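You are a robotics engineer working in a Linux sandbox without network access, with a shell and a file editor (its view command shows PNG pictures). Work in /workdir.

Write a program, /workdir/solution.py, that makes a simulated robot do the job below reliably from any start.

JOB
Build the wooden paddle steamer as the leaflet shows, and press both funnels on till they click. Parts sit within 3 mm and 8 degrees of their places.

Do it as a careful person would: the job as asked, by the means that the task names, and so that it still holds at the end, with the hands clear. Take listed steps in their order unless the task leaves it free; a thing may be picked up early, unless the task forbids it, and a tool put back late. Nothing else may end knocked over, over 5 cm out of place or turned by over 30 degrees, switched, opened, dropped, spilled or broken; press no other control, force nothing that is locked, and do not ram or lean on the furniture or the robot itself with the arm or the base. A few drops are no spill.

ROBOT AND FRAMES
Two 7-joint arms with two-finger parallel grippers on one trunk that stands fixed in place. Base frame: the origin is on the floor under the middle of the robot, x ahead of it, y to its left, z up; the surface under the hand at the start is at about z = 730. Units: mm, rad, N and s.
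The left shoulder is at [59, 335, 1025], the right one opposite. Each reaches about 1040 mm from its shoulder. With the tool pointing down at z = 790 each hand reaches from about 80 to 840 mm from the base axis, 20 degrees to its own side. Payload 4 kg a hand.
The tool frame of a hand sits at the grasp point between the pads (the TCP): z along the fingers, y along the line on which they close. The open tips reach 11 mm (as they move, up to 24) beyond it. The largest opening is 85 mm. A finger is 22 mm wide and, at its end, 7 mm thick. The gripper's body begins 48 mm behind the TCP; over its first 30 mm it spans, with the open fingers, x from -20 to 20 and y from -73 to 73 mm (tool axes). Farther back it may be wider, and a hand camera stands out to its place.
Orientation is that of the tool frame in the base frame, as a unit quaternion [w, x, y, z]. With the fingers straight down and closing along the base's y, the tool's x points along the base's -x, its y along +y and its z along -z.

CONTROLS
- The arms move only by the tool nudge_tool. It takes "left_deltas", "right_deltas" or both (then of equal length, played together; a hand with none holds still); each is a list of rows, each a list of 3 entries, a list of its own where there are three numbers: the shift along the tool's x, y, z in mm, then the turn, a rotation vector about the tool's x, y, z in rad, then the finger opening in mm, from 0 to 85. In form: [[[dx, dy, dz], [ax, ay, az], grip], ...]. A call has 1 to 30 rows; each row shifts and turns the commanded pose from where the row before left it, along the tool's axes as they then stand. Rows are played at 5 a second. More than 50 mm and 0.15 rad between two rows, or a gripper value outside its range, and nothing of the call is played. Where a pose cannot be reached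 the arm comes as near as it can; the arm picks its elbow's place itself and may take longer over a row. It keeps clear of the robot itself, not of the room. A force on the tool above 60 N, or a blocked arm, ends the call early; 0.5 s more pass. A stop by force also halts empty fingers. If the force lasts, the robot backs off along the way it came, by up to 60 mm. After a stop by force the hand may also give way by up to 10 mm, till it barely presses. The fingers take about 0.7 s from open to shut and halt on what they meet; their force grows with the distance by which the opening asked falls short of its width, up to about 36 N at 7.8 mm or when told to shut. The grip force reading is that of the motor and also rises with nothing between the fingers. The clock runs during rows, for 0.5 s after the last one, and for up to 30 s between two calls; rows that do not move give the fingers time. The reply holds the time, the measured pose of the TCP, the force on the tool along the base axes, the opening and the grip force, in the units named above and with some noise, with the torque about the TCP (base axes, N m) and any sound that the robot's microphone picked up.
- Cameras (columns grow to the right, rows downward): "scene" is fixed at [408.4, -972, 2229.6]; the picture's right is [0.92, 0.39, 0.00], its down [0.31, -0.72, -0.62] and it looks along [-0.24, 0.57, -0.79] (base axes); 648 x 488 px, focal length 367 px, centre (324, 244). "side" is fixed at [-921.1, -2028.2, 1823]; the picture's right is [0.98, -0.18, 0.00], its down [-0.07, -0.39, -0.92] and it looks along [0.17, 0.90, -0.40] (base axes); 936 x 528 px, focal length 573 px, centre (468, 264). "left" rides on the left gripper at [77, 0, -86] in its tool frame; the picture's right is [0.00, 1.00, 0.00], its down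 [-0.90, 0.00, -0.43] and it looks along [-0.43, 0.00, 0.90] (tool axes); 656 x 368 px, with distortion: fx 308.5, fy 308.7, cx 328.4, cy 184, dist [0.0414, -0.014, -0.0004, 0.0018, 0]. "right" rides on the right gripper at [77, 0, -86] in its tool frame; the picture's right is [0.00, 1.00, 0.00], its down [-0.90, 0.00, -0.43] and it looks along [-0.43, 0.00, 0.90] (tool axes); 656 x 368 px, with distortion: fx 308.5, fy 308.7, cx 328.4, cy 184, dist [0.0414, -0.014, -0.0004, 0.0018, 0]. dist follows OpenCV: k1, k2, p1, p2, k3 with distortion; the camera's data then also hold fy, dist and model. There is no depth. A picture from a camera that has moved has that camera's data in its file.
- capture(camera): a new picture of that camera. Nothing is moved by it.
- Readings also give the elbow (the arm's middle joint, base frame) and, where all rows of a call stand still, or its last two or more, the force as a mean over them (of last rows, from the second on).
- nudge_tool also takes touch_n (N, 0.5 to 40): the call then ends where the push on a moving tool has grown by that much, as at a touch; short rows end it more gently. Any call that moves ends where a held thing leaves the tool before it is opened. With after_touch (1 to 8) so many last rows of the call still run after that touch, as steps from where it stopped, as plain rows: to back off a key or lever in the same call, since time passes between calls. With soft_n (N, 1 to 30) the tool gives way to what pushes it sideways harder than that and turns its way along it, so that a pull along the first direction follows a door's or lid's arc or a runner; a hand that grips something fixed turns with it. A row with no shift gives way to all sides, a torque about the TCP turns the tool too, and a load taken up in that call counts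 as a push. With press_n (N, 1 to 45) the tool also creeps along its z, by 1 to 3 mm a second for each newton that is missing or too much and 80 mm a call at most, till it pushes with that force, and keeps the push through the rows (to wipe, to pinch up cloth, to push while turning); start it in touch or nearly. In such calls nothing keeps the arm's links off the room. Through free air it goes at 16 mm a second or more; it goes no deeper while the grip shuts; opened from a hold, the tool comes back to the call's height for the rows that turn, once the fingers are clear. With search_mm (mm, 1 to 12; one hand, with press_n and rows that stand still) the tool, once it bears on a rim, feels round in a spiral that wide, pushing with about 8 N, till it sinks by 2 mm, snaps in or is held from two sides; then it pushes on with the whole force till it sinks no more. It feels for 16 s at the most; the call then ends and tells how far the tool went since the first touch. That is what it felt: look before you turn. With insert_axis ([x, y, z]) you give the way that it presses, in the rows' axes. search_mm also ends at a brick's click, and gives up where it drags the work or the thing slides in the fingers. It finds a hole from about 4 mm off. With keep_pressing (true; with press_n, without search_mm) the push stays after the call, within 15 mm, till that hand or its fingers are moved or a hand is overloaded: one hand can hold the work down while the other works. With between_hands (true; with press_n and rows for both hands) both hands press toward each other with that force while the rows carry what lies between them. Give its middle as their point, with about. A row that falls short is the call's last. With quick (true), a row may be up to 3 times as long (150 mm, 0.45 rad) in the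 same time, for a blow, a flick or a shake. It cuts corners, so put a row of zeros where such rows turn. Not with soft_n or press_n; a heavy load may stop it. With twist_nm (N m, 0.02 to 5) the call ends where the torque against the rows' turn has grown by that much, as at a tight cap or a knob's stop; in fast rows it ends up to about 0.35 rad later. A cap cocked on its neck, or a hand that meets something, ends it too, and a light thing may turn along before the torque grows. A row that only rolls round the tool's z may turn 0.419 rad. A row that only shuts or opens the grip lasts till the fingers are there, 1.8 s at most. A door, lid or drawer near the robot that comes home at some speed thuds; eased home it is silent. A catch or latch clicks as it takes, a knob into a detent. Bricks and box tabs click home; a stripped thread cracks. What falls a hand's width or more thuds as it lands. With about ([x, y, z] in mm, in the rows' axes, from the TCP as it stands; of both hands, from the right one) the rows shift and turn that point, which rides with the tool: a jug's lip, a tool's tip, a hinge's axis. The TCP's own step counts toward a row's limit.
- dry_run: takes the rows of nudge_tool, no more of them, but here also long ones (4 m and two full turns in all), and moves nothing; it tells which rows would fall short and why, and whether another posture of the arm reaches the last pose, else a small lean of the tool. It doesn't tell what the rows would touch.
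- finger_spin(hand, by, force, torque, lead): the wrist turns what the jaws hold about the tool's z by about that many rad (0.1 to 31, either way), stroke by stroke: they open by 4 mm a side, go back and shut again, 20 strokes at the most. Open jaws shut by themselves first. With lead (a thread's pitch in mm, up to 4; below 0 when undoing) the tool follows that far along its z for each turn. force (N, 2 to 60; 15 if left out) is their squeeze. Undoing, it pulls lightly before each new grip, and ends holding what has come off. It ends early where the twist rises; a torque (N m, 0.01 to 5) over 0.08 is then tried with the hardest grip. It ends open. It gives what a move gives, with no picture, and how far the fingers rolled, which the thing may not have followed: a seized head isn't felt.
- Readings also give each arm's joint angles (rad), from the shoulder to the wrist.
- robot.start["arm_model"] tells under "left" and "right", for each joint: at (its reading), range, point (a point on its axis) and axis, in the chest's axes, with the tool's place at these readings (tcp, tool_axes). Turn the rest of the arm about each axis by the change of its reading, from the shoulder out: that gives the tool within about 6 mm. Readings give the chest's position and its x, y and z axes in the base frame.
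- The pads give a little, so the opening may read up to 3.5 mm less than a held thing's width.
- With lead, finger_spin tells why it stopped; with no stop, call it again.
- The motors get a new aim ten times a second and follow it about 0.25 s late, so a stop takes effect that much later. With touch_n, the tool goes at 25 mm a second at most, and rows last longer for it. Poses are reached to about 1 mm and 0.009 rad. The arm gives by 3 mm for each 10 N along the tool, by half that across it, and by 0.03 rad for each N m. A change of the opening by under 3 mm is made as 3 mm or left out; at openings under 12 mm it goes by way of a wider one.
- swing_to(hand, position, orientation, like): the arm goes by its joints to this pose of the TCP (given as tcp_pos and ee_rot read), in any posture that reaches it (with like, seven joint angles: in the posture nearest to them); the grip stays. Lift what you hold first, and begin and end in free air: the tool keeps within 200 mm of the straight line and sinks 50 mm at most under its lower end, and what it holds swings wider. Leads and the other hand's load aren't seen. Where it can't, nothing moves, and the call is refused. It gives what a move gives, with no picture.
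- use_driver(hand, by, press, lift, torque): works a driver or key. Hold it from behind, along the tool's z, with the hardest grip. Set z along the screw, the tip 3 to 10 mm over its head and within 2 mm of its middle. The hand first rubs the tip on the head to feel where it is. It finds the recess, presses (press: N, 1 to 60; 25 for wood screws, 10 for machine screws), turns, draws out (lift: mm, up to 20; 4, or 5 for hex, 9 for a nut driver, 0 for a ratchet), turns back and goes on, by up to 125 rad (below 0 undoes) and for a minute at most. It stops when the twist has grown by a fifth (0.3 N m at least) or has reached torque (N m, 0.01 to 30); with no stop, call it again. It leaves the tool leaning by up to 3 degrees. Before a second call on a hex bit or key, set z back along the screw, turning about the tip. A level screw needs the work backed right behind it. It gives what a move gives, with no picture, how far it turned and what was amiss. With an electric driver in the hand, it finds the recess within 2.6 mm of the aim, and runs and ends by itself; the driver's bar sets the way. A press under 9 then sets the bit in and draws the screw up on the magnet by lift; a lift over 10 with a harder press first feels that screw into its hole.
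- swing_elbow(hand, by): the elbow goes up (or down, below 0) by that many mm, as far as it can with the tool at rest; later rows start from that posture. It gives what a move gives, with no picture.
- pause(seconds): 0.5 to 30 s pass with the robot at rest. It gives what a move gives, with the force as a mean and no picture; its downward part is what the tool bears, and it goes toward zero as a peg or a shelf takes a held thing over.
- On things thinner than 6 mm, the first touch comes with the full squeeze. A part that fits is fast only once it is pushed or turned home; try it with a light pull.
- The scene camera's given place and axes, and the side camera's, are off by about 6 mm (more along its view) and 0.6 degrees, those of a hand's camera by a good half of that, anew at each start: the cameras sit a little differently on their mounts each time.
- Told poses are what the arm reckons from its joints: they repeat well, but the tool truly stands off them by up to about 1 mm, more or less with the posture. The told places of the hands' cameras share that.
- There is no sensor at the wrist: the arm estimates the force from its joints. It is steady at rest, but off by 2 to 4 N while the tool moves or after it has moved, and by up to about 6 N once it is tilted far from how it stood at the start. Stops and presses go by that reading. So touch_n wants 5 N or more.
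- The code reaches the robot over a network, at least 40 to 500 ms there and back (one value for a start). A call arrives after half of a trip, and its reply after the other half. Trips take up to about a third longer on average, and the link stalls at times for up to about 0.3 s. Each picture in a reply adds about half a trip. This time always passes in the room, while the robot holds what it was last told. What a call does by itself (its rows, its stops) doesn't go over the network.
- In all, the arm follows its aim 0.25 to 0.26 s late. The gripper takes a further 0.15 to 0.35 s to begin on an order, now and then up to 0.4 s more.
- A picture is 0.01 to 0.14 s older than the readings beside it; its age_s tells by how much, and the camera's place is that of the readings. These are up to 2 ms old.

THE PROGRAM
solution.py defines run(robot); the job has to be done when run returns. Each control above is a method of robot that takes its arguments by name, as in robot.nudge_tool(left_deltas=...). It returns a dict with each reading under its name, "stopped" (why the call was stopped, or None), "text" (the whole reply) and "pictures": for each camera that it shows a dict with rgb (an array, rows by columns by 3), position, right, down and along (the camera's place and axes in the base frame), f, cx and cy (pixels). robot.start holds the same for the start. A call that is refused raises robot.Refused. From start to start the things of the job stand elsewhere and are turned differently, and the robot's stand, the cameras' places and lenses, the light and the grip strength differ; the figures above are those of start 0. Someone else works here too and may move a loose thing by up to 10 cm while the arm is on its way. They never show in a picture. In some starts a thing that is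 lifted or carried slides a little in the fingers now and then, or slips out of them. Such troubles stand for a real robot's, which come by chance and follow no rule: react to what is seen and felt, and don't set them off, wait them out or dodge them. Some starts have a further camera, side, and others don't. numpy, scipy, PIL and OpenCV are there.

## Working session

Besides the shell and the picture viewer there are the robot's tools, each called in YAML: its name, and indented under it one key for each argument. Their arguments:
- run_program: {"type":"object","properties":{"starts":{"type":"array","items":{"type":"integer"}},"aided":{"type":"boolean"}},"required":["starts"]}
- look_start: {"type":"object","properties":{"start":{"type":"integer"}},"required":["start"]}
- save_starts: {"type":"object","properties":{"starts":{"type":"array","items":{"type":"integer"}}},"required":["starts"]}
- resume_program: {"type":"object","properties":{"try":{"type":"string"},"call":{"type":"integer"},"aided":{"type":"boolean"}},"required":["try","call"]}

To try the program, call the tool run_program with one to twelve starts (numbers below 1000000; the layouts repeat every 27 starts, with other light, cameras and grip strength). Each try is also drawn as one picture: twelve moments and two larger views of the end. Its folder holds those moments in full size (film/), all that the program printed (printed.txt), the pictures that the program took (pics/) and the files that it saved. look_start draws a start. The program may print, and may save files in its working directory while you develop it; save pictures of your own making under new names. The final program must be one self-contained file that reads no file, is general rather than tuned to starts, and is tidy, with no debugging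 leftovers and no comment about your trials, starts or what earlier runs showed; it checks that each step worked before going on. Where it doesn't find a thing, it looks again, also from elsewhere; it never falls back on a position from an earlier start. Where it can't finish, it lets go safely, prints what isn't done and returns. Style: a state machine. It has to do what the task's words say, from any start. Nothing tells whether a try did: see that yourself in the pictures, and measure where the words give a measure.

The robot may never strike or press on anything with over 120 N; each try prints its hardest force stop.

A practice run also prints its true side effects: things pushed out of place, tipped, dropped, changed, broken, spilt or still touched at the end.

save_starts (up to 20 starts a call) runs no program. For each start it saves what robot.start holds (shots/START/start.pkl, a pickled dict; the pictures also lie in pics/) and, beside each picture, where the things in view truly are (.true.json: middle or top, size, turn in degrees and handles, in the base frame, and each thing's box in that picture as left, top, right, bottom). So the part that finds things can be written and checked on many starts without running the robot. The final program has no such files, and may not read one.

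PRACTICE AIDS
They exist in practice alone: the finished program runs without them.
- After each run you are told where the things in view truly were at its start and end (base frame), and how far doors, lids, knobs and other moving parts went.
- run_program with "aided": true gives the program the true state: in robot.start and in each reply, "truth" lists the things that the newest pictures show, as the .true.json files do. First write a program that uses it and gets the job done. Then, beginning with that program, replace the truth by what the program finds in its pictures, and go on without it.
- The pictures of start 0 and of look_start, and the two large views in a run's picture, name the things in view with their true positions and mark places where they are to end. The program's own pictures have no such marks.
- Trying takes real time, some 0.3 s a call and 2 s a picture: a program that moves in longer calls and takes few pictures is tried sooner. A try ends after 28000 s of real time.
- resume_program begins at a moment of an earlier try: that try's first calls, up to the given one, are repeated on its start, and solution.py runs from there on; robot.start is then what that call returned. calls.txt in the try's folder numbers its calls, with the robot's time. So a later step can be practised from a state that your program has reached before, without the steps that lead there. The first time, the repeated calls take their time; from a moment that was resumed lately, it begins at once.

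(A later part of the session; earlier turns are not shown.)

```bash
cd /workdir && ls && wc -l src/* && cat src/f_job.py
```

```text
build.py
cache.py
cache12.pkl
cal5.pkl
cal5b.pkl
calls.py
dev.py
e1.py
e10.py
e2.py
e3.py
e4.py
e5.py
e6.py
e7.py
e8.py
e9.py
ex1.py
ex2.py
ex3.py
ex4.py
fin.py
id1.py
id2.py
id3.py
id4.py
id5.py
id6.py
id7.py
id8.py
ident.py
lay.py
lg.py
lib0.py
o1.txt
o2.py
o2.txt
o3.py
o4.py
o5.py
old_geom.py
old_view.py
pic.py
pics
rep.py
rundir.py
runs
scenes17.pkl
shots
show.py
solution.py
src
src_v1
src_v2
start0
sub.py
t1.py
t10.py
t11.py
t12.py
t13.py
t14.py
t15.py
t16.py
t17.py
t18.py
t19.py
t2.py
t20.py
t21.py
t22.py
t23.py
t24.py
t3.py
t4.py
t5.py
t6.py
t7.py
t8.py
t9.py
tints.pkl
tools.py
tr.py
v
vw.py
   250 src/a_geom.py
   236 src/b_models.py
   334 src/c_view.py
   271 src/d_plan.py
   109 src/e_arm.py
   282 src/e_scene.py
   551 src/f_job.py
    73 src/z_dev.py
  2106 total


# ---------------------------------------------------------------- the job

TRAVEL_MARGIN = 12.0
MOST_SETBACKS = 10
FAIR_PRICE = 11.0
SLANT = 0.95  # A long, low part that is let go at this slant settles on its foot.


class OutOfReach(Trouble):
    """A dry run found no way; nothing has moved."""


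def camera_pose(arm, eye, spin, tilt):
    """The tool's pose that puts its camera at eye, looking down, tilted toward its own side of the hand."""
    fingers_off = angle(arm.told_mount[:3, 2], EZ)
    R = attitude(spin, -(fingers_off + tilt) * rot(EZ * spin) @ EY)
    return within_reach(arm, frame(eye - R @ arm.told_mount[:3, 3], R))


def rest_pose(arm):
    return frame(arm.shoulder * (1, 1, 0) + (340, 170 * arm.side, TABLE + 290), attitude(0.3 * arm.side))


class Job:
    """The states of the job; each returns the next one, or None at the end."""

    def __init__(self, robot):
        self.arms = [Arm(robot, "right", -1), Arm(robot, "left", 1)]
        self.arm, self.scene, self.surveyed = self.arms[0], Scene(), False
        self.part = self.plan = self.seat = None    # what is moved, how, and to which pose on the hull, if to any
        self.turn = self.offset = None              # from the part's pose to the plan's, and from pictures to readings
        self.gripped = self.held = self.put = None  # the part in the tool frame, at first and now; the tool at the seat
        self.spot = None                            # where to look first for what is missing
        self.failed = []
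        self.setbacks = self.misses = self.most_placed = 0

    def after(self, state):
        """The state that follows trouble in this one."""
        placed = len(self.scene.seated())
        self.setbacks = 1 if placed > self.most_placed else self.setbacks + 1
        self.most_placed = max(placed, self.most_placed)
        if state == self.withdraw:
            return self.report
        if state == self.give_up:
            return self.withdraw
        return self.recover if self.setbacks <= MOST_SETBACKS else self.give_up

    # ---- moving about

    def obstacles(self, middle, *without):
        return Terrain(self.scene.items(*without), middle, 700, 3.0, (TRAVEL_MARGIN,))

    def path(self, arm, start, goal, opening, held=None):
        """A route over all that is known; a long one also keeps high enough for what may not be."""
        body = hand_shape(round(opening)).surface[::2]
        if held is not None:
            body = np.vstack([body, apply(held, self.part.kind.shape.surface[::7])])
        terrain = self.obstacles((start[:3, 3] + goal[:3, 3]) / 2, self.part if held is not None else None)
        if np.linalg.norm(goal[:2, 3] - start[:2, 3]) > 60:
            np.maximum(terrain.layers, TABLE + (128 if held is None else 63), out=terrain.layers)
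        return route(arm, start, goal, terrain, body, TRAVEL_MARGIN)

    def travel(self, arm, goal, opening):
        """Go somewhere with an empty hand, which takes its new opening once it is clear."""
        poses = self.path(arm, arm.pose, goal, max(opening, arm.opening))
        if not arm.reaches(poses):
            raise OutOfReach(f"the {arm.name} arm finds no way")
        if abs(opening - arm.opening) > 1:
            rise = [pose for pose in poses if np.linalg.norm(pose[:2, 3] - arm.pose[:2, 3]) < 1]
            if rise:
                arm.move(*rise)
            poses, arm.opening = poses[len(rise):] or poses[-1:], opening
        arm.move(*poses)

    def make_way(self, arm):
        """Move the other arm aside."""
        for other in self.arms:
            if other is not arm and apart(other.pose, rest_pose(other))[0] > 30:
                self.travel(other, rest_pose(other), other.opening)

    def look_from(self, arm, eye, spin=0.0, tilt=0.0):
        pose = camera_pose(arm, np.asarray(eye, float), spin, tilt)
        clearance = self.obstacles(pose[:3, 3]).gaps(apply(pose, hand_shape(FULL_OPENING).surface)).min()
        self.make_way(arm)
        self.travel(arm, within_reach(arm, shifted(pose, EZ * max(0, 25 - clearance))), FULL_OPENING)
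        return arm.look()

    def tour(self, spot):
        """Pictures of a spot from up to three sides."""
        arms = sorted(self.arms, key=lambda arm: np.linalg.norm(arm.shoulder - spot) - 100 * (arm is self.arm))
        views, twist = [], 0.2 * (self.setbacks % 3 - 1)
        for arm, (spin, tilt) in product(arms, ((1.2, -0.4), (0, 0.25), (-1.2, -0.4), (0, -0.3))):
            sight = rot(EZ * (spin + twist)) @ (np.sin(tilt + 0.1), 0, -np.cos(tilt + 0.1))
            if len(views) < 3:
                with suppress(OutOfReach):
                    views.append(self.look_from(arm, spot - 320 * sight, spin + twist, tilt))
                    self.arm = arm
        if not views:
            raise Trouble("no camera gets there")
        return views

    # ---- finding things

    def unfold(self):
        """Bring an arm whose shoulder or wrist is bent the other way round into the usual posture."""
        for arm in self.arms:
            if min(arm.joints[1], arm.joints[5]) < 0:
                self.make_way(arm)
                with suppress(arm.robot.Refused):
                    arm.swing(shifted(rest_pose(arm), (50, -80 * arm.side, 30)))
        return self.survey

    def survey(self):
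        """Find the board and the hull, calibrate both cameras on the hull, then find the leaflet and the parts."""
        self.scene = scene = Scene()
        wide = []
        for arm in self.arms:
            self.arm, arm.mount = arm, arm.told_mount
            for x, y in ((590, 20), (560, -150), (590, 250), (420, 50)):
                wide.append(self.look_from(arm, (x - 10 * self.setbacks, y * arm.side, TABLE + 480), tilt=0.17))
                if scene.hull or self.find_hull(wide):
                    break
            else:
                raise Trouble("the hull was not found")
            wide.append(self.calibrate_camera(arm, wide[-1]))
        scene.board.pose = shifted(scene.board.pose, EZ * (scene.hull.pose[2, 3] - scene.board.pose[2, 3]))
        scene.check(scene.board, wide, (8, 8, 0.1, 0.001, 0.001, 0.02))
        scene.search(Thing(LEAFLET_STAND), wide, (scene.board.pose @ frame((0, 230, 0)), 250, 80), swing=0.25)
        scene.find_parts(wide, (scene.board.pose, 380, 162))
        self.surveyed = True
        return self.look_around if scene.missing() else self.choose

    def find_hull(self, views):
        scene, hull = self.scene, Thing(HULL)
        if not scene.board:
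            scene.find_board(views)
        if scene.board and scene.search(hull, views, (scene.board.pose, 260, 160)):
            scene.hull = hull
        return bool(scene.hull)

    def calibrate_camera(self, arm, first):
        """Take three more pictures for it, and return the one that shows this arm's half of the board."""
        scene = self.scene
        board, ahead = scene.board.pose, yaw_of(scene.board.pose) + np.pi / 2
        views = [self.look_from(arm, apply(board, (-255 * arm.side, -15, 330)), ahead)]
        for turn in (1, -1):
            views.append(self.look_from(arm, scene.hull.middle + board[:3, :3] @ (-70 * turn, 0, 210), ahead + 1.2 * turn, -0.35))
        scene.move(scene.hull, calibrate(arm, [first] + views, HULL.shape, scene.hull.pose))
        scores = [agreement(HULL.shape, scene.hull.pose, view, [])[0] for view in [first] + views]
        note(arm.name, "mount", arm.mount[:3, 3], np.degrees(rotvec(arm.mount[:3, :3] @ arm.told_mount[:3, :3].T)), "hull", show(scene.hull.pose), np.array(scores))  #D
        if min(scores) < 0.3:
            raise Trouble(f"the {arm.name} camera's pictures of the hull disagree")
        return views[0]

    def look_around(self):
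        """See what has changed where something went wrong; while anything is missing, look farther afield."""
        scene = self.scene
        places = [(0, 0), (-250, 0), (250, 0)] + [(-420, -60), (-200, -260), (200, -260), (420, -60)] * (self.setbacks > 1)
        spots = [apply(scene.board.pose, (x, y, 0)) for x, y in places]
        if self.spot is not None:
            spots = [self.spot] + sorted(spots, key=lambda spot: np.linalg.norm(spot - self.spot))
        for spot in spots:
            views = self.tour(np.r_[spot[:2], TABLE + 30])
            scene.review(views)
            scene.find_parts(views, (frame(spot), 210, 210), tumbled=True)
            for part in [part for kind in KIT for part in scene.loose(kind)]:
                scene.note_seat(part)
            if not scene.missing():
                break
        self.spot = None
        return self.choose

    # ---- planning

    def choose(self):
        """Take the leaflet's next place, and the part and grip that suit it best."""
        scene = self.scene
        self.plan = None
        for self.part in scene.of(FUNNEL):
            if self.part.seat is not None and not self.part.clicked and self.part.presses < 2:
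                return self.press
        self.part = None
        if not scene.open_steps():
            return self.inspect
        step = scene.open_steps()[0]
        tasks = [(part, scene.hull.pose @ seat) for kind, seat in step for part in scene.loose(kind)]
        for limit in (FAIR_PRICE, np.inf):
            if any(self.adopt(scene.loose(kind), scene.hull.pose @ seat @ kind.turns, True, limit) for kind, seat in step):
                return self.approach
            for part, seat in tasks * (self.setbacks < MOST_SETBACKS):
                if any(self.adopt([part], *stopover, limit) for stopover in self.stopovers(part, seat, limit - 1)):
                    self.setbacks += 1
                    return self.approach
        if not tasks or self.setbacks >= MOST_SETBACKS:
            raise Trouble(f"no {step[0][0].name} can be taken")
        self.setbacks += 1
        self.part = tasks[self.setbacks % len(tasks)][0]
        return self.push

    def site(self, part, poses, gaps):
        return Site(part.kind, poses, self.scene.items(part), gaps, self.failed)

    def adopt(self, parts, goals, on_hull, limit):
        """Take up the best plan that brings one of the parts to one of the goals and passes a dry run."""
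        sites = [(part, self.site(part, part.like_poses(), TAKING), self.site(part, goals, PUTTING)) for part in parts]
        for _ in range(5):
            options = [(plan, part) for part, *ends in sites for plan in plans(self.arms, part.kind, *ends, limit)]
            if not options:
                return False
            plan, part = min(options, key=lambda option: option[0].price + 0.3 * (option[0].arm is not self.arm))
            self.plan, self.part, self.arm, self.turn = plan, part, plan.arm, inv(part.pose) @ plan.start
            self.seat = inv(self.scene.hull.pose) @ plan.goal if on_hull else None
            note("==", part.kind.name, plan.arm.name, round(plan.price, 1), "w", plan.grip.width, "lean", [round(np.degrees(angle(-EZ, (T @ plan.grip.tool)[:3, 2]))) for T in (plan.start, plan.goal)], plan.grip.tool[:3, 3], plan.opening, plan.release, "" if on_hull else "STOPOVER " + show(plan.goal))  #D
            if self.feasible():
                return True
            self.failed += [(plan.arm, pose @ plan.grip.tool) for pose in (plan.start, plan.goal)]
        return False

    def feasible(self):
        arm, plan = self.arm, self.plan
        take, put = plan.start @ plan.grip.tool, plan.goal @ plan.grip.tool
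        lifted, hover = shifted(take, EZ * plan.lift), shifted(put, EZ * (self.part.kind.depth + HOVER))
        self.make_way(arm)
        poses = self.path(arm, arm.pose, self.over_part(), plan.opening) + [take, lifted]
        return arm.reaches(poses + self.path(arm, lifted, hover, plan.grip.width, inv(plan.grip.tool)) + [put])

    def stopovers(self, part, seat, limit):
        """Where to put down a part that no grip brings straight to its seat, so that a new grip gets it further."""
        scene, kind, uprightness = self.scene, part.kind, part.pose[2, 2]
        nearest = [seat @ kind.turns]
        if kind is FLAGSTAFF and np.linalg.norm(part.pose[:3, 3] - seat[:3, 3]) > 5:
            nearest.append(seat @ even_turns(24))
            yield nearest[-1], True
        for spot in scene.free_spots(part):
            targets = [self.site(part, poses, PUTTING) for poses in nearest]
            attitudes = [R for R in kind.attitudes if R[2, 2] > min(uprightness, 0.7) - 0.5]
            for poses in filter(None, (scene.free_poses(part, spot, R) for R in attitudes)):
                there, turns = self.site(part, poses, TAKING), kind.turns if poses[0][2, 2] > UPRIGHT else kind.turns[:1]
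                onward = next(filter(None, (plans(self.arms, kind, there, target, limit) for target in targets)), [])
                if onward:
                    poses = [plan.start @ turn for plan in onward[:8] for turn in turns]
                    yield poses, False
                    targets.append(self.site(part, poses, PUTTING))
            if uprightness < -0.7:
                for poses in filter(None, (scene.free_poses(part, spot, rot(side * SLANT * EY)) for side in (1, -1))):
                    yield poses, False

    # ---- taking a part

    def take_pose(self):
        return self.part.pose @ self.turn @ self.plan.grip.tool

    def over_part(self):
        """The hand just above the part, ready to go down round it."""
        take = self.take_pose()
        top = apply(self.part.pose, self.part.kind.shape.corners)[:, 2].max()
        tips = apply(take, EZ * tip_reach(self.plan.opening))[2]
        return within_reach(self.arm, shifted(take, EZ * max(45, top + 22 - tips)))

    def approach(self):
        """Go over the part and see it from close by."""
        arm, part, planned = self.arm, self.part, self.take_pose()
        self.spot = part.middle
        self.travel(arm, self.over_part(), self.plan.opening)
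        view = arm.look()
        if not self.scene.check(part, [view]):
            self.scene.forget(part)
            raise Trouble(f"the {part.kind.name} is not where it was")
        self.offset = arm.pose @ inv(view.tool)
        if np.greater(apart(planned, self.take_pose()), (5, 0.12)).any() and self.setbacks < MOST_SETBACKS:
            self.setbacks += 1
            return self.choose
        return self.grasp

    def grasp(self):
        """Go down round the part, feeling for anything in the way, and shut the fingers."""
        arm, part, plan = self.arm, self.part, self.plan
        take = self.offset @ self.take_pose()
        self.failed.append((arm, take))
        way = [within_reach(arm, shifted(take, EZ * z)) for z in np.linspace(arm.pose[2, 3] - take[2, 3], 0, 8)]
        arm.move(way[0])
        if arm.feel(*way, step=5, force=9):
            arm.feel(take, step=3, force=9)
        note("at take", show(inv(take) @ arm.pose), arm.force)  #D
        if np.greater(apart(arm.pose, take), (3, 0.05)).any():
            raise Trouble("the fingers did not get down round the part")
        view = arm.look()
        if not self.scene.check(part, [view], np.multiply(part.spread, 0.6)):
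            raise Trouble(f"the {part.kind.name} is not between the fingers")
        arm.open_to(0)
        note("width", arm.width, arm.force)  #D
        if not (arm.holding and -4 < arm.width - plan.grip.width < 2):
            arm.open_to(plan.opening)
            raise Trouble("the fingers did not close on the part as planned")
        self.failed.pop()
        self.held = self.gripped = self.squared(inv(view.tool) @ part.pose @ self.turn)
        arm.clicked, self.misses = False, 0
        return self.carry

    def squared(self, held):
        """A part's pose in the tool frame after the pads have centred and squared it."""
        planned = inv(self.plan.grip.tool)
        change = held @ inv(planned)
        centre = apply(planned, self.part.kind.shape.middle)
        shift = (apply(change, centre) - centre) * (1, 0, 1)
        return twisted(planned, np.r_[shift, rotvec(change[:3, :3]) * EY], centre)

    def carry(self):
        """Lift the part and bring it over its goal."""
        arm, plan = self.arm, self.plan
        arm.rise(plan.lift, step=10)
        height = 25 + (self.part.kind.peg if self.seat is None else self.part.kind.depth)
        hover = within_reach(arm, shifted(plan.goal @ inv(self.held), EZ * height))
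        inject(self, hover)  #D
        arm.move(*self.path(arm, arm.pose, hover, plan.grip.width, self.held))
        return self.set_down if self.seat is None else self.align

    def see_held(self, view):
        """Measure how the part sits in the fingers: since the grip, it may have slid and swung under its weight."""
        shape, pads = self.part.kind.shape, apply(view.tool, EZ * (tip_reach(self.plan.grip.width) - 8))
        across = view.tool[:3, 1]
        level = unit(np.cross(across, EZ))
        axes = np.column_stack([level, across, np.cross(level, across)])

        def tried(start, spread):
            pose = fit(shape, start, [view], [], spread, (4, 3, 2, 2), axes, pads)[0]
            return agreement(shape, pose, view, [])[0], pose

        firm, loose = (0.5, 0.6, 0.8, 0.005, 0.012, 0.005), (0.6, 0.6, 3, 0.005, 0.06, 0.005)
        score, pose = tried(view.tool @ self.gripped, firm)
        starts = [twisted(view.tool @ self.gripped, np.r_[-drop * EZ, swing * across], pads)
                  for drop, swing in product((-9, -6, -3, 0, 3, 6, 9, 13), (-0.1, 0, 0.1))] + [view.tool @ self.held]
        best, slid = max((tried(start, loose) for start in starts), key=lambda entry: entry[0])
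        note("held", round(score, 2), show(inv(view.tool) @ pose @ inv(self.gripped)), round(best, 2), show(inv(view.tool) @ slid @ inv(self.gripped)))  #D
        if best > max(1.2 * score, 0.3):
            pose = slid
        self.held, self.part.pose = inv(view.tool) @ pose, pose

    # ---- putting it down

    def sight(self):
        """See the held part and the hull, and work out the tool's pose at the seat. Returns how the part stands to it."""
        arm, scene = self.arm, self.scene
        view = arm.look()
        self.see_held(view)
        if not (scene.check(scene.hull, [view], SLIGHT) or scene.check(scene.hull, [view])):
            raise Trouble("the hull is not where it was")
        goal = scene.hull.pose @ self.seat
        if not self.part.kind.fold:
            goal = goal @ yawed(yaw_of(inv(goal) @ self.part.pose))
        self.put = arm.as_told(view, goal @ inv(self.held))
        note("   off", show(inv(goal) @ self.part.pose))  #D
        return inv(goal) @ self.part.pose

    def align(self):
        """Bring the part square over its pins, by pictures that show both."""
        arm, kind = self.arm, self.part.kind
        for attempt in range(4):
            off = self.sight()
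            around = Terrain(self.scene.items(self.part), self.put[:3, 3], 340, 1.0, (0,))
            if around.gaps(apply(self.put, hand_shape(self.plan.grip.width).surface)).min() < -4:
                self.failed.append((arm, self.put))
                raise Trouble(f"the hand has no room the way it holds the {kind.name}")
            miss = np.linalg.norm(off[:2, 3]) + np.linalg.norm(rotvec(off[:3, :3])) * 0.5 * kind.shape.radius
            if attempt and miss < 1.5 and off[2, 3] < kind.depth + HOVER + 3:
                break
            if arm.feel(shifted(self.put, EZ * (kind.depth + HOVER - 2)), step=5, force=12):
                return self.back_off
        return self.insert

    def insert(self):
        """Lower the part onto its pins, feeling for them where it hangs, and push it home."""
        arm, kind = self.arm, self.part.kind

        def height():
            return arm.pose[2, 3] - self.put[2, 3]

        touched = arm.feel(shifted(self.put, EZ * (height() - 2)), shifted(self.put, -2 * EZ), step=max(2, height() / 24), force=12)
        note("insert", touched, arm.pose[:3, 3] - self.put[:3, 3], arm.force)  #D
        searched = False
        for _ in range(6):
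            before = height()
            arm.push_down(12, min(30, 4 + int(max(before, 0) / 2)))
            stuck = before - height() < 2
            if height() < 4 or stuck and searched:
                break
            if stuck:
                arm.push_down(10, search_mm=3 + self.misses)
                searched = True
        note("left", arm.pose[:3, 3] - self.put[:3, 3])  #D
        if height() < 4 and (kind is FUNNEL and not arm.clicked or height() > 2):
            arm.push_down(20)
        if kind is FUNNEL and arm.clicked or self.misses > 1 and height() < 4 or self.sight()[2, 3] < 4:
            return self.release
        return self.back_off

    def back_off(self):
        """Lift the part clear of its pins for another try."""
        arm, kind = self.arm, self.part.kind
        self.misses += 1
        if self.misses > 3:
            self.failed.append((arm, self.put))
            raise Trouble(f"the {kind.name} does not go onto its pins")
        arm.rise(max(self.put[2, 3] + kind.depth + HOVER + 5 - arm.pose[2, 3], 8), step=8)
        return self.align

    def let_go(self, pose):
        self.part.pose, self.spot = pose, pose[:3, 3]
        self.arm.open_to(self.plan.release)
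        self.held = None
        self.arm.move(shifted(self.arm.pose, -RETREAT * self.arm.pose[:3, 2]), step=15)
        self.arm.rise(38)

    def release(self):
        """Let go, and see that the part has stayed in its place."""
        arm, part, scene = self.arm, self.part, self.scene
        home = scene.hull.pose @ self.seat
        part.clicked, part.spread = arm.clicked, LEANING
        self.let_go(home)
        view = arm.look()
        scene.check(scene.hull, [view], SLIGHT)
        scene.move(part, scene.hull.pose @ self.seat)
        if part.kind is FUNNEL and part.clicked or scene.check(part, [view], (2, 2, 2, 0.02, 0.02, 0.05)):
            scene.note_seat(part)
        if part.seat is None:
            raise Trouble(f"the {part.kind.name} is not seen in its place")
        return self.choose

    def set_down(self):
        """Put the part down for a new grip."""
        arm, goal = self.arm, self.plan.goal
        view = arm.look()
        self.see_held(view)
        put = arm.as_told(view, goal @ inv(self.held))
        arm.move(shifted(put, EZ * (self.part.kind.peg + 10)), step=15)
        arm.feel(shifted(put, -4 * EZ), step=2, force=7)
        self.let_go(view.tool @ inv(arm.as_told(view, view.tool)) @ arm.pose @ self.held)
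        return self.look_around

    # ---- with shut fingers

    def come_over(self, arm, pose):
        """Bring the shut fingers over a pose at the part, and look. Returns the pose as the picture corrects it."""
        scene, part = self.scene, self.part
        self.arm, self.spot = arm, part.middle
        self.make_way(arm)
        self.travel(arm, within_reach(arm, shifted(pose, 35 * EZ)), 0)
        view = arm.look()
        if not (scene.check(part, [view]) if part.seat is None else scene.check(scene.hull, [view], SLIGHT)):
            raise Trouble(f"the {part.kind.name} is not where it was")
        return shifted(pose, apply(arm.as_told(view, np.eye(4)), part.middle) - self.spot)

    def press(self):
        """Press on top of a funnel, harder and harder, till it clicks."""
        funnel = self.part
        funnel.presses += 1
        top = apply(funnel.pose, EZ * FUNNEL.shape.corners[:, 2].max())
        arm = min(self.arms, key=lambda arm: np.linalg.norm(arm.shoulder - top) - 60 * (arm is self.arm))
        R = within_reach(arm, frame(top + 45 * EZ, attitude(0)))[:3, :3]
        touch = self.come_over(arm, frame(top - R[:, 2] * tip_reach(0), R))
        arm.clicked = False
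        arm.move(shifted(touch, 10 * EZ), step=15)
        arm.feel(shifted(touch, -4 * EZ), step=2, force=8)
        for force in (20, 28, 36, 45):
            if not arm.clicked:
                arm.push_down(force)
        funnel.clicked = arm.clicked
        arm.rise(30)
        return self.choose

    def push(self):
        """Push a part that no grip suits into the open, or over."""
        options = self.scene.pushes(self.arms, self.part)
        if not options:
            raise Trouble(f"the fingers cannot get at the {self.part.kind.name}")
        price, arm, start, way = min(options, key=lambda option: option[0]
                                     + 3 * sum(apart(option[2], pose)[0] < 15 for _, pose in self.failed))
        note("== push", self.part.kind.name, price, show(start), way)  #D
        self.failed.append((arm, start))
        start = self.come_over(arm, start)
        arm.feel(start, step=4, force=9)
        if arm.pose[2, 3] < start[2, 3] + 4:
            arm.feel(shifted(arm.pose, way), step=4, force=12)
        arm.rise(50)
        self.scene.things.remove(self.part)
        return self.look_around

    # ---- trouble and the end

    def recover(self):
        """Put back what is still held; then rise and look."""
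        arm = self.arm
        if self.held is not None and arm.holding:
            self.plan.goal, self.plan.release, self.seat = self.plan.start, self.plan.opening, None
            self.plan.lift = self.part.kind.depth + LIFT_OFF
            return self.carry
        if self.held is not None:
            self.spot, self.held = arm.pose[:3, 3], None
            self.scene.things.remove(self.part)
        for arm in self.arms:
            if arm.pose[2, 3] < TABLE + 220:
                arm.rise(50)
        return self.look_around if self.surveyed else self.unfold

    def inspect(self):
        """See the whole steamer once more."""
        scene = self.scene
        views = self.tour(scene.hull.middle)
        scene.review(views)
        for part in scene.seated():
            score, share = scene.rate(part, part.pose, views)
            note("inspect", part.kind.name, round(score, 2), round(share, 2))  #D
            if score < 0.1 and share > 0.5 and not part.clicked:
                part.seat, self.spot = None, part.middle
                raise Trouble(f"the {part.kind.name} has left its place")
        return self.withdraw

    def give_up(self):
        """Lower what is still held till it rests on something, and let go."""
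        arm = self.arm
        if self.held is not None and arm.holding:
            down = shifted(arm.pose, EZ * (TABLE - arm.pose[2, 3]))
            arm.feel(down, step=5, force=7)
            self.let_go(arm.pose @ self.held)
        return self.withdraw

    def withdraw(self):
        for arm in self.arms:
            self.travel(arm, rest_pose(arm), arm.opening)
        return self.report

    def report(self):
        scene = self.scene
        undone = [f"the {kind.name} is not in its place" for step in scene.open_steps() for kind, _ in step]
        undone += ["a funnel has not clicked" for part in scene.seated() if part.kind is FUNNEL and not part.clicked]
        print("Not done: " + "; ".join(undone) if undone else "The steamer is built.")


def run(robot):
    robot = recorded(robot)  #D
    job = Job(robot)
    state = job.unfold
    while state:
        try:
            state = state()
        except (Trouble, robot.Refused) as trouble:
            note("TROUBLE", state.__name__, trouble, show(job.arm.pose))  #D
            print(f"{state.__name__}: {trouble}")
            state = job.after(state)
```

```bash
cd /workdir && cat src/e_scene.py src/e_arm.py src/z_dev.py
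```

```text
# ---------------------------------------------------------------- what stands where

# How far a pose may be off: shifts along and turns about the base axes.
SLIGHT = (1.5, 1.5, 0.7, 0.002, 0.002, 0.008)
STANDING = (4, 4, 0.7, 0.004, 0.004, 0.08)
LEANING = (4, 4, 3, 0.08, 0.08, 0.08)
SURE, FOUND, GONE = 0.45, 0.27, 0.17

# What to look for, the easiest first, and how many there are.
KIT = {SALOON: 1, WHEELHOUSE: 1, FUNNEL: 2, PADDLE_BOX: 2, CAPSTAN: 1, LIFEBOAT: 1, SUN_DECK: 1, HOLDER: 1, MAST: 1,
       FLAGSTAFF: 1}


class Thing:
    """One thing on the table. seat is its pose in the hull's frame, once it is in its place."""

    def __init__(self, kind, pose=None):
        self.kind, self.pose, self.spread = kind, pose, STANDING
        self.seat, self.clicked, self.presses = None, False, 0

    @property
    def item(self):
        return self.kind.shape, self.pose

    @property
    def middle(self):
        return apply(self.pose, self.kind.shape.middle)

    def like_poses(self):
        """Its poses that look the same and differ by turns about the vertical."""
        return self.pose @ self.kind.turns if abs(self.pose[2, 2]) > UPRIGHT else [self.kind.usual(self.pose)]


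class Scene:
    """The things on the table, as the pictures showed them."""

    def __init__(self):
        self.things, self.ghosts = [], []
        self.board = self.hull = None

    def of(self, kind):
        return [thing for thing in self.things if thing.kind is kind]

    def loose(self, kind):
        return [thing for thing in self.of(kind) if thing.seat is None]

    def seated(self):
        return [thing for thing in self.things if thing.seat is not None]

    def missing(self):
        return [kind for kind, count in KIT.items() if len(self.of(kind)) < count]

    def open_steps(self):
        """The leaflet's steps that are not done, each with its empty places."""
        steps = [[(kind, frame(seat)) for kind, seat in step
                  if not any(np.allclose(seat, thing.seat[:3, 3], atol=1) for thing in self.seated())] for step in STEPS]
        return [step for step in steps if step]

    def items(self, *without):
        return [thing.item for thing in self.things if thing not in without]

    def screens(self, thing, pose):
        """What may hide a thing at this pose; the hull takes its parts along."""
        riders = self.seated() if thing is self.hull else []
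        return self.items(thing, self.board, *riders) + [(rider.kind.shape, pose @ rider.seat) for rider in riders]

    def move(self, thing, pose):
        thing.pose = pose
        if thing not in self.things:
            self.things.append(thing)
        if thing is self.hull:
            for rider in self.seated():
                rider.pose = pose @ rider.seat

    def forget(self, thing):
        self.things.remove(thing)
        self.ghosts.append(thing)

    def note_seat(self, part):
        """Count a part as in its place if its pose says so."""
        kind = part.kind
        for seat in (seat for step in self.open_steps() for other, seat in step if other is kind):
            turn = yaw_of(inv(self.hull.pose @ seat) @ part.pose)
            seat = seat @ yawed(np.round(turn * kind.fold / (2 * np.pi)) * 2 * np.pi / kind.fold if kind.fold else turn)
            off = inv(self.hull.pose @ seat) @ part.pose
            note("   seat", kind.name, show(off))  #D
            if np.hypot(*off[:2, 3]) < 3 and abs(off[2, 3]) < 3.5 and off[2, 2] > UPRIGHT and abs(yaw_of(off)) < 0.08:
                part.seat, part.pose = seat, self.hull.pose @ seat

    # ---- following what is known

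    def rate(self, thing, pose, views):
        """How well the pictures bear a pose out, near ones counting more, and the most that one of them shows."""
        shape, screens = thing.kind.shape, self.screens(thing, pose)
        poses = [fit(shape, pose, [view], screens, SLIGHT, (3, 2))[0] if len(views) > 1 else pose for view in views]
        scores, shares = np.array([agreement(shape, T, view, screens) for T, view in zip(poses, views)]).T
        weights = shares / [np.sum((view.camera[:3, 3] - pose[:3, 3]) ** 2) for view in views]
        return scores @ weights / (weights.sum() + 1e-12), shares.max()

    def tried(self, thing, start, views, spread, reaches=(6, 4, 3, 2, 2)):
        """Fit a thing from a pose on; returns its rating and the pose."""
        pose = fit(thing.kind.shape, start, views, self.screens(thing, start), spread, reaches)[0]
        if thing.kind is FLAGSTAFF and pose[2, 2] > 0.98:
            pose = aim_flag(pose, views, self.screens(thing, pose))
        return *self.rate(thing, pose, views), pose

    def check(self, thing, views, spread=None):
        """Fit a thing anew, near where it was. Returns whether it may still be there."""
        spread = thing.spread if spread is None else spread
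        score, share, pose = self.tried(thing, thing.pose, views, np.minimum(spread, STANDING))
        if share < 0.03:
            return True
        if score < SURE or np.greater(spread, STANDING).any():
            shifts = shifts_in_picture(views[0], 1.5 * spread[0], 1)
            other = max((self.tried(thing, shifted(thing.pose, shift * (1, 1, 0)), views, spread) for shift in shifts),
                        key=lambda entry: entry[0])
            if other[0] > score + 0.08:
                score, share, pose = other
        note("   check", thing.kind.name, round(score, 2), round(share, 2), show(inv(thing.pose) @ pose))  #D
        if score > GONE:
            self.move(thing, pose)
        return score > GONE or share < (0.12 if thing is self.hull else 0.4)

    def review(self, views):
        """Fit anew what the pictures show of the loose things, and forget those that are gone."""
        if not self.check(self.hull, views):
            self.search(self.hull, views, (self.hull.pose, 160, 160))
        for thing in [thing for kind in KIT for thing in self.loose(kind)]:
            if not self.check(thing, views):
                self.forget(thing)

    # ---- finding what is not

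    def find_board(self, views):
        """The blue oblong on the table; its y axis points away from the robot."""
        top = TABLE + BOARD_THICKNESS
        found = []
        for view in views:
            blue = ((likeness(view.tints, 0) > 0.6) & view.valid).astype(np.uint8)
            _, labels, stats, _ = cv2.connectedComponentsWithStats(cv2.morphologyEx(blue, cv2.MORPH_OPEN, np.ones((3, 3))))
            if len(stats) > 1 and stats[1:, 4].max() > 0.02 * blue.size:
                v, u = np.nonzero(labels == 1 + stats[1:, 4].argmax())
                rays = np.c_[(np.c_[u, v] - view.centre) / view.focal, np.ones(len(u))] @ view.camera[:3, :3].T
                found.append((view.camera[:3, 3] + rays * (top - view.camera[2, 3]) / rays[:, 2:])[:, :2])
        if found:
            middle, sides, turn = cv2.minAreaRect(np.vstack(found).astype(np.float32))
            note("board", np.round(middle), np.round(sides), round(turn))  #D
            if abs(np.sort(sides)[::-1] - np.ptp(BOARD.shape.corners, axis=0)[:2]).max() < 40:
                pose = planar(*middle, top, np.radians((turn + 90 * (sides[1] > sides[0])) % 180 - 180))
                self.board = Thing(BOARD)
                self.move(self.board, fit(BOARD.shape, pose, views, [], (15, 15, 0.5, 0.002, 0.002, 0.03), (8, 5, 3, 2))[0])

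    def candidates(self, thing, views, area, attitude, on=(), swing=np.pi):
        """Rated poses of a thing that rests in this attitude within an area (pose, half length, half width),
        on the table, the board or the things named by on, turned from the area's axes by no more than swing."""
        kind, shape, (middle, *halves) = thing.kind, thing.kind.shape, area
        step = 3.0 if kind.peg else np.clip(shape.radius / 9, 4, 16)
        x, y = np.meshgrid(*(np.arange(-half, half + 0.1, step) for half in halves))
        spots = apply(middle, np.c_[x.ravel(), y.ravel(), np.zeros(x.size)])
        ground = Terrain([base.item for base in (self.board, *on)], middle[:3, 3], np.hypot(*halves) + 10, 3.0, (0,))
        spots[:, 2] -= ground.gaps(spots)[:, 0] + kind.peg * (attitude[2, 2] > UPRIGHT)
        fold = kind.fold if abs(attitude[2, 2]) > UPRIGHT else 1
        count = 2 * int(np.ceil(swing * shape.radius / (1.3 * step * max(fold, 1))))
        yaws = np.linspace(-swing / fold, swing / fold, count, endpoint=False) if fold else [0]
        turns = [rot(EZ * (yaw_of(middle) + yaw)) @ attitude for yaw in yaws]
        taken = self.items(thing, self.board, *on, *self.seated() * (thing is self.hull))
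        spread = (step, step, 1.0, 0.004, 0.004, step / shape.radius)
        for view in views:
            poses = guesses(view, shape, turns, spots, step, taken, 4)
            if poses and fold == 1 and swing == np.pi:
                poses.append(twisted(poses[0], np.r_[0, 0, 0, np.pi * EZ], apply(poses[0], shape.middle)))
            for pose in poses:
                reach = max(4, 1.2 * step * view.focal[0] / np.linalg.norm(apply(pose, shape.middle) - view.camera[:3, 3]))
                reaches = np.maximum(reach * np.array([1, 0.7, 0.4, 0.25, 0, 0]), 2)
                yield self.tried(thing, pose, [view], spread, reaches)

    def merit(self, kind, score, share, pose):
        """A rating, lowered where little is seen, the thing is not upright or it was sought there in vain."""
        doubts = sum(ghost.kind is kind and np.linalg.norm(ghost.middle - apply(pose, kind.shape.middle)) < 8
                     and angle(ghost.pose[:3, 2], pose[:3, 2]) < 0.3 for ghost in self.ghosts)
        return score * min(1, share / 0.7) * 0.75 ** doubts * (1 if pose[2, 2] > UPRIGHT else 0.88)

    def shortlist(self, thing, views, ways, swing, spread):
        """The best few candidates for each way to rest, fitted to all pictures: their merits and poses, the best first."""
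        rated = []
        for way in ways:
            best = []
            for *_, pose in sorted(self.candidates(thing, views, *way, swing), key=lambda entry: -self.merit(thing.kind, *entry)):
                if len(best) < 4 and not any(np.less(apart(pose, other), (5, 0.15)).all() for other in best):
                    best.append(pose)
            rated += [self.weighed(thing, pose, views, spread) for pose in best]
        return sorted(rated, key=lambda entry: -entry[0])

    def weighed(self, thing, start, views, spread):
        score, share, pose = self.tried(thing, start, views, spread, (8, 6, 4, 3, 2, 2) if spread is LEANING else (6, 4, 3, 2, 2))
        return self.merit(thing.kind, score, share, pose) * (0.85 if spread is LEANING else 1), pose

    def search(self, thing, views, area, tumbled=False, swing=np.pi):
        """Look for a thing within an area. If tumbled, it may also lie or lean anyhow, or hang on its pins.
        Returns whether it was found."""
        kind = thing.kind
        supports = [other for other in self.things if other.kind in (HULL, SALOON, SUN_DECK, HOLDER)] * tumbled
        if kind.peg:
            ways = [((holder.pose, 42, 6), np.eye(3), [holder]) for holder in self.of(HOLDER)]
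        else:
            ways = [(area, np.eye(3), supports)]
        ways += [(area, attitude, supports) for attitude in kind.attitudes if tumbled and attitude[2, 2] < UPRIGHT]
        rated = self.shortlist(thing, views, ways, swing, STANDING)
        if tumbled:
            ground = Terrain(self.items(), area[0][:3, 3], np.hypot(*area[1:]) + 100, 2.0, (0,))
            starts = [start for _, pose in rated[:5] for start in (pose, settled(kind.shape, pose, ground))]
            starts += [shifted(self.hull.pose @ seat, EZ * z) for step in self.open_steps()[:1] for other, seat in step
                       if other is kind for z in np.arange(0, kind.depth + 4, 5)]
            rated += [self.weighed(thing, pose, views, LEANING) for pose in starts]
            if all(merit < SURE for merit, _ in rated):
                rated += self.shortlist(thing, views, [((area[0], 130, 130), R, ()) for R in kind.slants], swing, LEANING)
        merit, pose = max(rated, key=lambda entry: entry[0], default=(0, None))
        note("search", kind.name, np.sort([m for m, _ in rated])[::-1][:7])  #D
        if merit < FOUND:
            return False
        note("   found", show(pose), "up", pose[2, :3])  #D
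        thing.spread = LEANING if tumbled else STANDING
        self.move(thing, pose)
        return True

    def find_parts(self, views, area, tumbled=False):
        """Look for all that is missing."""
        for kind in self.missing():
            while kind in self.missing() and self.search(Thing(kind), views, area, tumbled and kind is not HOLDER):
                continue

    # ---- making room

    def surroundings(self, part):
        return np.vstack([apply(pose, shape.surface[::5]) for shape, pose in self.items(part, self.board)])

    def pushes(self, arms, part):
        """Ways to push a part into the open with shut fingers: a price, the arm, its first pose and the shift."""
        shape, others = part.kind.shape, KDTree(self.surroundings(part))
        points, centre = apply(part.pose, shape.surface[::3]), apply(part.pose, shape.mass_centre)
        ground, options = Terrain(self.items(part), centre, 340, 1.0, (3,)), []
        for turn, aside in product(even_turns(16), (0, -0.4, 0.4)):
            ahead, left = turn[:3, 0], turn[:3, 1]
            line = centre + aside * np.ptp(points @ left) * left
            strip = points[abs((points - line) @ left) < 8]
            if not len(strip):
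                continue
            tip = np.r_[line[:2] + (((strip - line) @ ahead).min() - 16) * ahead[:2], strip[:, 2].max() - 10]
            freedom = sum(np.log1p(min(others.query(points[::3] + far * ahead)[0].min(), 30)) for far in (8, 16, 28, 40))
            rights_it = part.kind is SALOON and part.pose[:3, 2] @ ahead < -0.9
            for quarter, lean in product(range(4), [(0, 0, 0), *at(circle(0.3, n=6), 0)]):
                R = attitude(yaw_of(turn) + quarter * np.pi / 2, lean)
                start = frame(tip - R[:, 2] * tip_reach(0), R)
                hand = apply(start, hand_shape(0).surface)
                lift = max(0, *(2 - ground.gaps(hand + far * ahead).min() for far in range(0, 46, 9)))
                price = 0.4 * lift + 3 * abs(aside) + 3 * np.linalg.norm(lean) - freedom - 5 * rights_it
                poses = np.array([shifted(start, lift * EZ + far * ahead) for far in (0, 45)])
                options += [(price + strain(arm, poses, 0).max(), arm, poses[0], 45 * ahead) for arm in arms if lift < 7]
        return [option for option in options if np.isfinite(option[0])]

    def free_spots(self, part):
        """A few spots on and before the board, far from each other and from all but this part."""
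        radius, (length, width) = min(part.kind.shape.radius, 40), BOARD.shape.corners.max(0)[:2]
        grid = np.array(list(product(np.arange(-length, length, 20), np.arange(-width - 100, width, 20), [0])))
        inside = np.minimum(length - abs(grid[:, 0]), width - abs(grid[:, 1]))
        spots = apply(self.board.pose, grid) - np.outer(inside < 0, BOARD_THICKNESS * EZ)
        room = KDTree(self.surroundings(part)[:, :2]).query(spots[:, :2])[0] - radius
        merit = np.minimum(room, 70) + 25 * (inside > 0) - 0.05 * np.linalg.norm(spots - part.middle, axis=1)
        merit[(room < 15) | (abs(inside) < radius + 5)] = -np.inf
        found = []
        while len(found) < 4 and np.isfinite(merit.max()):
            found.append(spots[merit.argmax()])
            merit[np.linalg.norm(spots - found[-1], axis=1) < 130] = -np.inf
        return found

    def free_poses(self, part, spot, attitude):
        """The poses in which a part would rest on a spot in this attitude, clear of all else."""
        shape, ground = part.kind.shape, Terrain(self.items(part), spot, 150, 2.0, (8,))
        poses = [resting(shape, turn[:3, :3] @ attitude, *spot) for turn in even_turns(24)]
        return [pose for pose in poses if ground.gaps(apply(pose, shape.surface)).min() > -3]


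# ---------------------------------------------------------------- one arm

ELBOW_UP = [0.0, 0.4, 0.0, 1.5, 0.0, 1.25, 0.0]


class Trouble(Exception):
    """A step did not work out."""


class Arm:
    """An arm with its gripper and camera, moved by poses in the base frame."""

    def __init__(self, robot, name, side):
        self.robot, self.name, self.side = robot, name, side
        start = robot.start
        self.shoulder = start["chest position"] + start["arm_model"][name]["point"][1] @ np.array(start["chest axes"])
        self.clicked = False
        self.read(start)
        self.opening = min(self.width, FULL_OPENING)
        self.told_mount = self.mount = inv(self.pose) @ camera_frame(start["pictures"][name])
        self.board_tint = np.array([-0.22, 0.25, 2.1])

    def read(self, reply):
        w, x, y, z = reply[self.name + "_ee_rot"]
        self.pose = frame(reply[self.name + "_tcp_pos"], Rotation.from_quat([x, y, z, w]).as_matrix())
        self.width = max(reply[self.name + "_grip_width"], 0.0)
        self.force = np.array(reply[self.name + "_wrist_force"])
        self.clicked |= any(sound in str(reply.get("heard")) for sound in ("snap", "click"))
        self.holding = self.width > 4 and reply[self.name + "_grasp_force"] > 8
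        self.joints = reply[self.name + "_joint angles"]
        wound = bearing(self, self.pose) - self.side * self.joints[6]
        self.spin = wound + wrapped(spin_and_lean(self.pose[:3, :3])[0] - wound)

    def look(self):
        return View(self.robot.capture(camera=self.name)["pictures"][self.name], self)

    def rows(self, poses, step, turn, slack=1.5):
        """Rows for a path, as few as keep within slack of it."""
        rows, here, skipped = [], self.pose, []
        for pose, following in zip(poses, list(poses[1:]) + [None]):
            skipped.append(pose[:3, 3] - here[:3, 3])
            if following is not None:
                distance, rotation = apart(here, following)
                off = np.linalg.norm(np.cross(skipped, unit(following[:3, 3] - here[:3, 3])), axis=1).max()
                if distance <= step and rotation <= turn and off <= slack:
                    continue
            distance, rotation = apart(here, pose)
            count = int(np.ceil(max(distance / step, rotation / turn, 1e-6)))
            spin = rotvec(here[:3, :3].T @ pose[:3, :3]) / count
            for i in range(count):
                shift = (here[:3, :3] @ rot(i * spin)).T @ skipped[-1] / count
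                rows.append([shift.tolist(), spin.tolist(), float(self.opening)])
            here, skipped = pose, []
        return rows

    def reaches(self, poses):
        """Whether a dry run finds all of a path in reach."""
        rows = self.rows(poses, 200, 0.7, slack=8)
        if len(rows) > 30:
            rows = self.rows(poses, 400, 1.2, slack=30)[:30]
        text = self.robot.dry_run(**{self.name + "_deltas": rows})["text"]
        if "fall short" in text: note("dry run:", text[:300])  #D
        return "fall short" not in text

    def play(self, rows, **options):
        """Play rows till they are done or something stops them; returns the last reply."""
        for first in range(0, len(rows), 30):
            loaded = self.holding and self.opening == 0
            reply = self.robot.nudge_tool(**{self.name + "_deltas": rows[first:first + 30]}, **options)
            self.read(reply)
            if loaded and not self.holding:
                raise Trouble("the part slipped out of the fingers")
            if reply["stopped"]:
                break
        return reply

    def move(self, *poses, step=45.0):
        reply = self.play(self.rows(poses, step, 0.145))
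        if reply["stopped"]:
            raise Trouble(f"the {self.name} arm was {reply['stopped']}")

    def swing(self, pose):
        """Go by the joints to a pose, into the posture that leaves them most room to turn."""
        x, y, z, w = Rotation.from_matrix(pose[:3, :3]).as_quat()
        self.read(self.robot.swing_to(hand=self.name, position=pose[:3, 3].tolist(), orientation=[w, x, y, z], like=ELBOW_UP))

    def rise(self, height, step=20.0):
        self.move(*[within_reach(self, shifted(self.pose, EZ * z)) for z in np.linspace(0, height, 6)[1:]], step=step)

    def feel(self, *poses, step, force):
        """Move slowly; returns whether a touch ended the move."""
        return bool(self.play(self.rows(poses, step, 0.03), touch_n=force)["stopped"])

    def stand(self, count=1, **options):
        return self.play([[[0, 0, 0], [0, 0, 0], float(self.opening)]] * count, **options)

    def open_to(self, opening):
        self.opening = float(np.clip(opening, 0, FULL_OPENING))
        self.stand()

    def push_down(self, force, count=5, **options):
        reply = self.stand(count, press_n=force, insert_axis=(-self.pose[2, :3]).tolist(), **options)
        note("push", force, options, (reply["stopped"] or "")[32:70], self.force, round(self.pose[2, 3], 1))  #D

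    def as_told(self, view, T):
        """A pose for the tool, found in the picture just taken, in terms of the arm's own readings."""
        return self.pose @ inv(view.tool) @ T


import pickle, time, traceback
np.set_printoptions(suppress=True, linewidth=200, precision=2)
LAST, LOG, VERBOSE = {}, [], []
CLOCK = [0, 0.0]
def note(*a):
    line = " ".join(map(str, [f"[{CLOCK[0]} {CLOCK[1]:.0f}s]"] + [round(float(x), 2) if isinstance(x, (float, np.floating)) else x for x in a]))
    LOG.append(line)
    if VERBOSE or str(a[0]).startswith(("END", "INJECT")): print(line[:170], flush=True)
def show(T):
    return "(%.1f %.1f %.1f|%.1f %.1f %.1f)" % (*T[:3, 3], *np.degrees(rotvec(T[:3, :3])))
def extra(reply):
    known = ("time_s", "left_", "right_", "chest", "truth", "left joints", "right joints")
    return [l[:110] for l in reply["text"].splitlines() if l.strip() and not l.startswith(known)]
class recorded:
    log = []
    def __init__(s, robot):
        s.robot, s.start, s.Refused = robot, robot.start, robot.Refused
        s.keep("start", {}, robot.start)
    def keep(s, name, args, reply):
        r = dict(reply)
        r["pictures"] = {c: {k: v for k, v in p.items() if k != "rgb"} for c, p in (reply.get("pictures") or {}).items()}
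        s.log.append((name, args, r))
    def __getattr__(s, name):
        def call(**args):
            reply = getattr(s.robot, name)(**args)
            CLOCK[0] += 1; CLOCK[1] = reply.get("time_s", CLOCK[1])
            LAST.clear(); LAST.update(reply)
            s.keep(name, args, reply)
            if name == "nudge_tool" and ("heard" in reply or any(w in reply["text"].lower() for w in ("reach", "left the", "short"))): note("!", extra(reply))
            return reply
        return call
DROP = {}
DROPPED = {}
def inject(job, hover):
    arm, kind = job.arm, job.part.kind
    key = len(job.scene.seated())
    rng = np.random.default_rng([key, int(abs(job.scene.board.pose[1, 3]) * 10)])
    if key in DROPPED or rng.random() >= DROP.get(kind.name, 0): return
    DROPPED[key] = 1
    rows = arm.rows(job.path(arm, arm.pose, hover, job.plan.grip.width, job.held), 45, 0.145)
    rows = rows[:max(2, int(len(rows) * rng.uniform(0.15, 0.75)))]
    for r in rows[-2:]: r[2] = min(85.0, job.plan.grip.width + 10.0)
    note("INJECT", kind.name, len(rows))
    arm.play(rows)
KEPT = dict(views={}, fits={})
def keep_fits():
    global agreement
    names = {id(k.shape): k.name for k in list(KIT) + [HULL, BOARD, LEAFLET_STAND]}
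    ag, lk = agreement, Arm.look
    def agreement(shape, T, view, others):
        r = ag(shape, T, view, others)
        KEPT["fits"].setdefault(CLOCK[0], []).append((names[id(shape)], T, view.number, [(names[id(a)], b) for a, b in others], r))
        return r
    def look(arm):
        v = lk(arm); v.number = CLOCK[0]
        KEPT["views"][v.number] = dict(arm=arm.name, mount=arm.mount, told=arm.told_mount, width=min(round(arm.width), 85), tint=arm.board_tint, pose=arm.pose)
        return v
    Arm.look = look
_run = run
def run(robot):
    t = time.process_time()
    keep_fits()
    try:
        _run(robot)
    except Exception:
        print(traceback.format_exc()[-900:])
    finally:
        note("END cpu", round(time.process_time() - t))
        pickle.dump(recorded.log, open("rec.pkl", "wb"))
        open("log.txt", "w").write("\n".join(LOG) + "\n")
        pickle.dump(KEPT, open("kept.pkl", "wb"))
```

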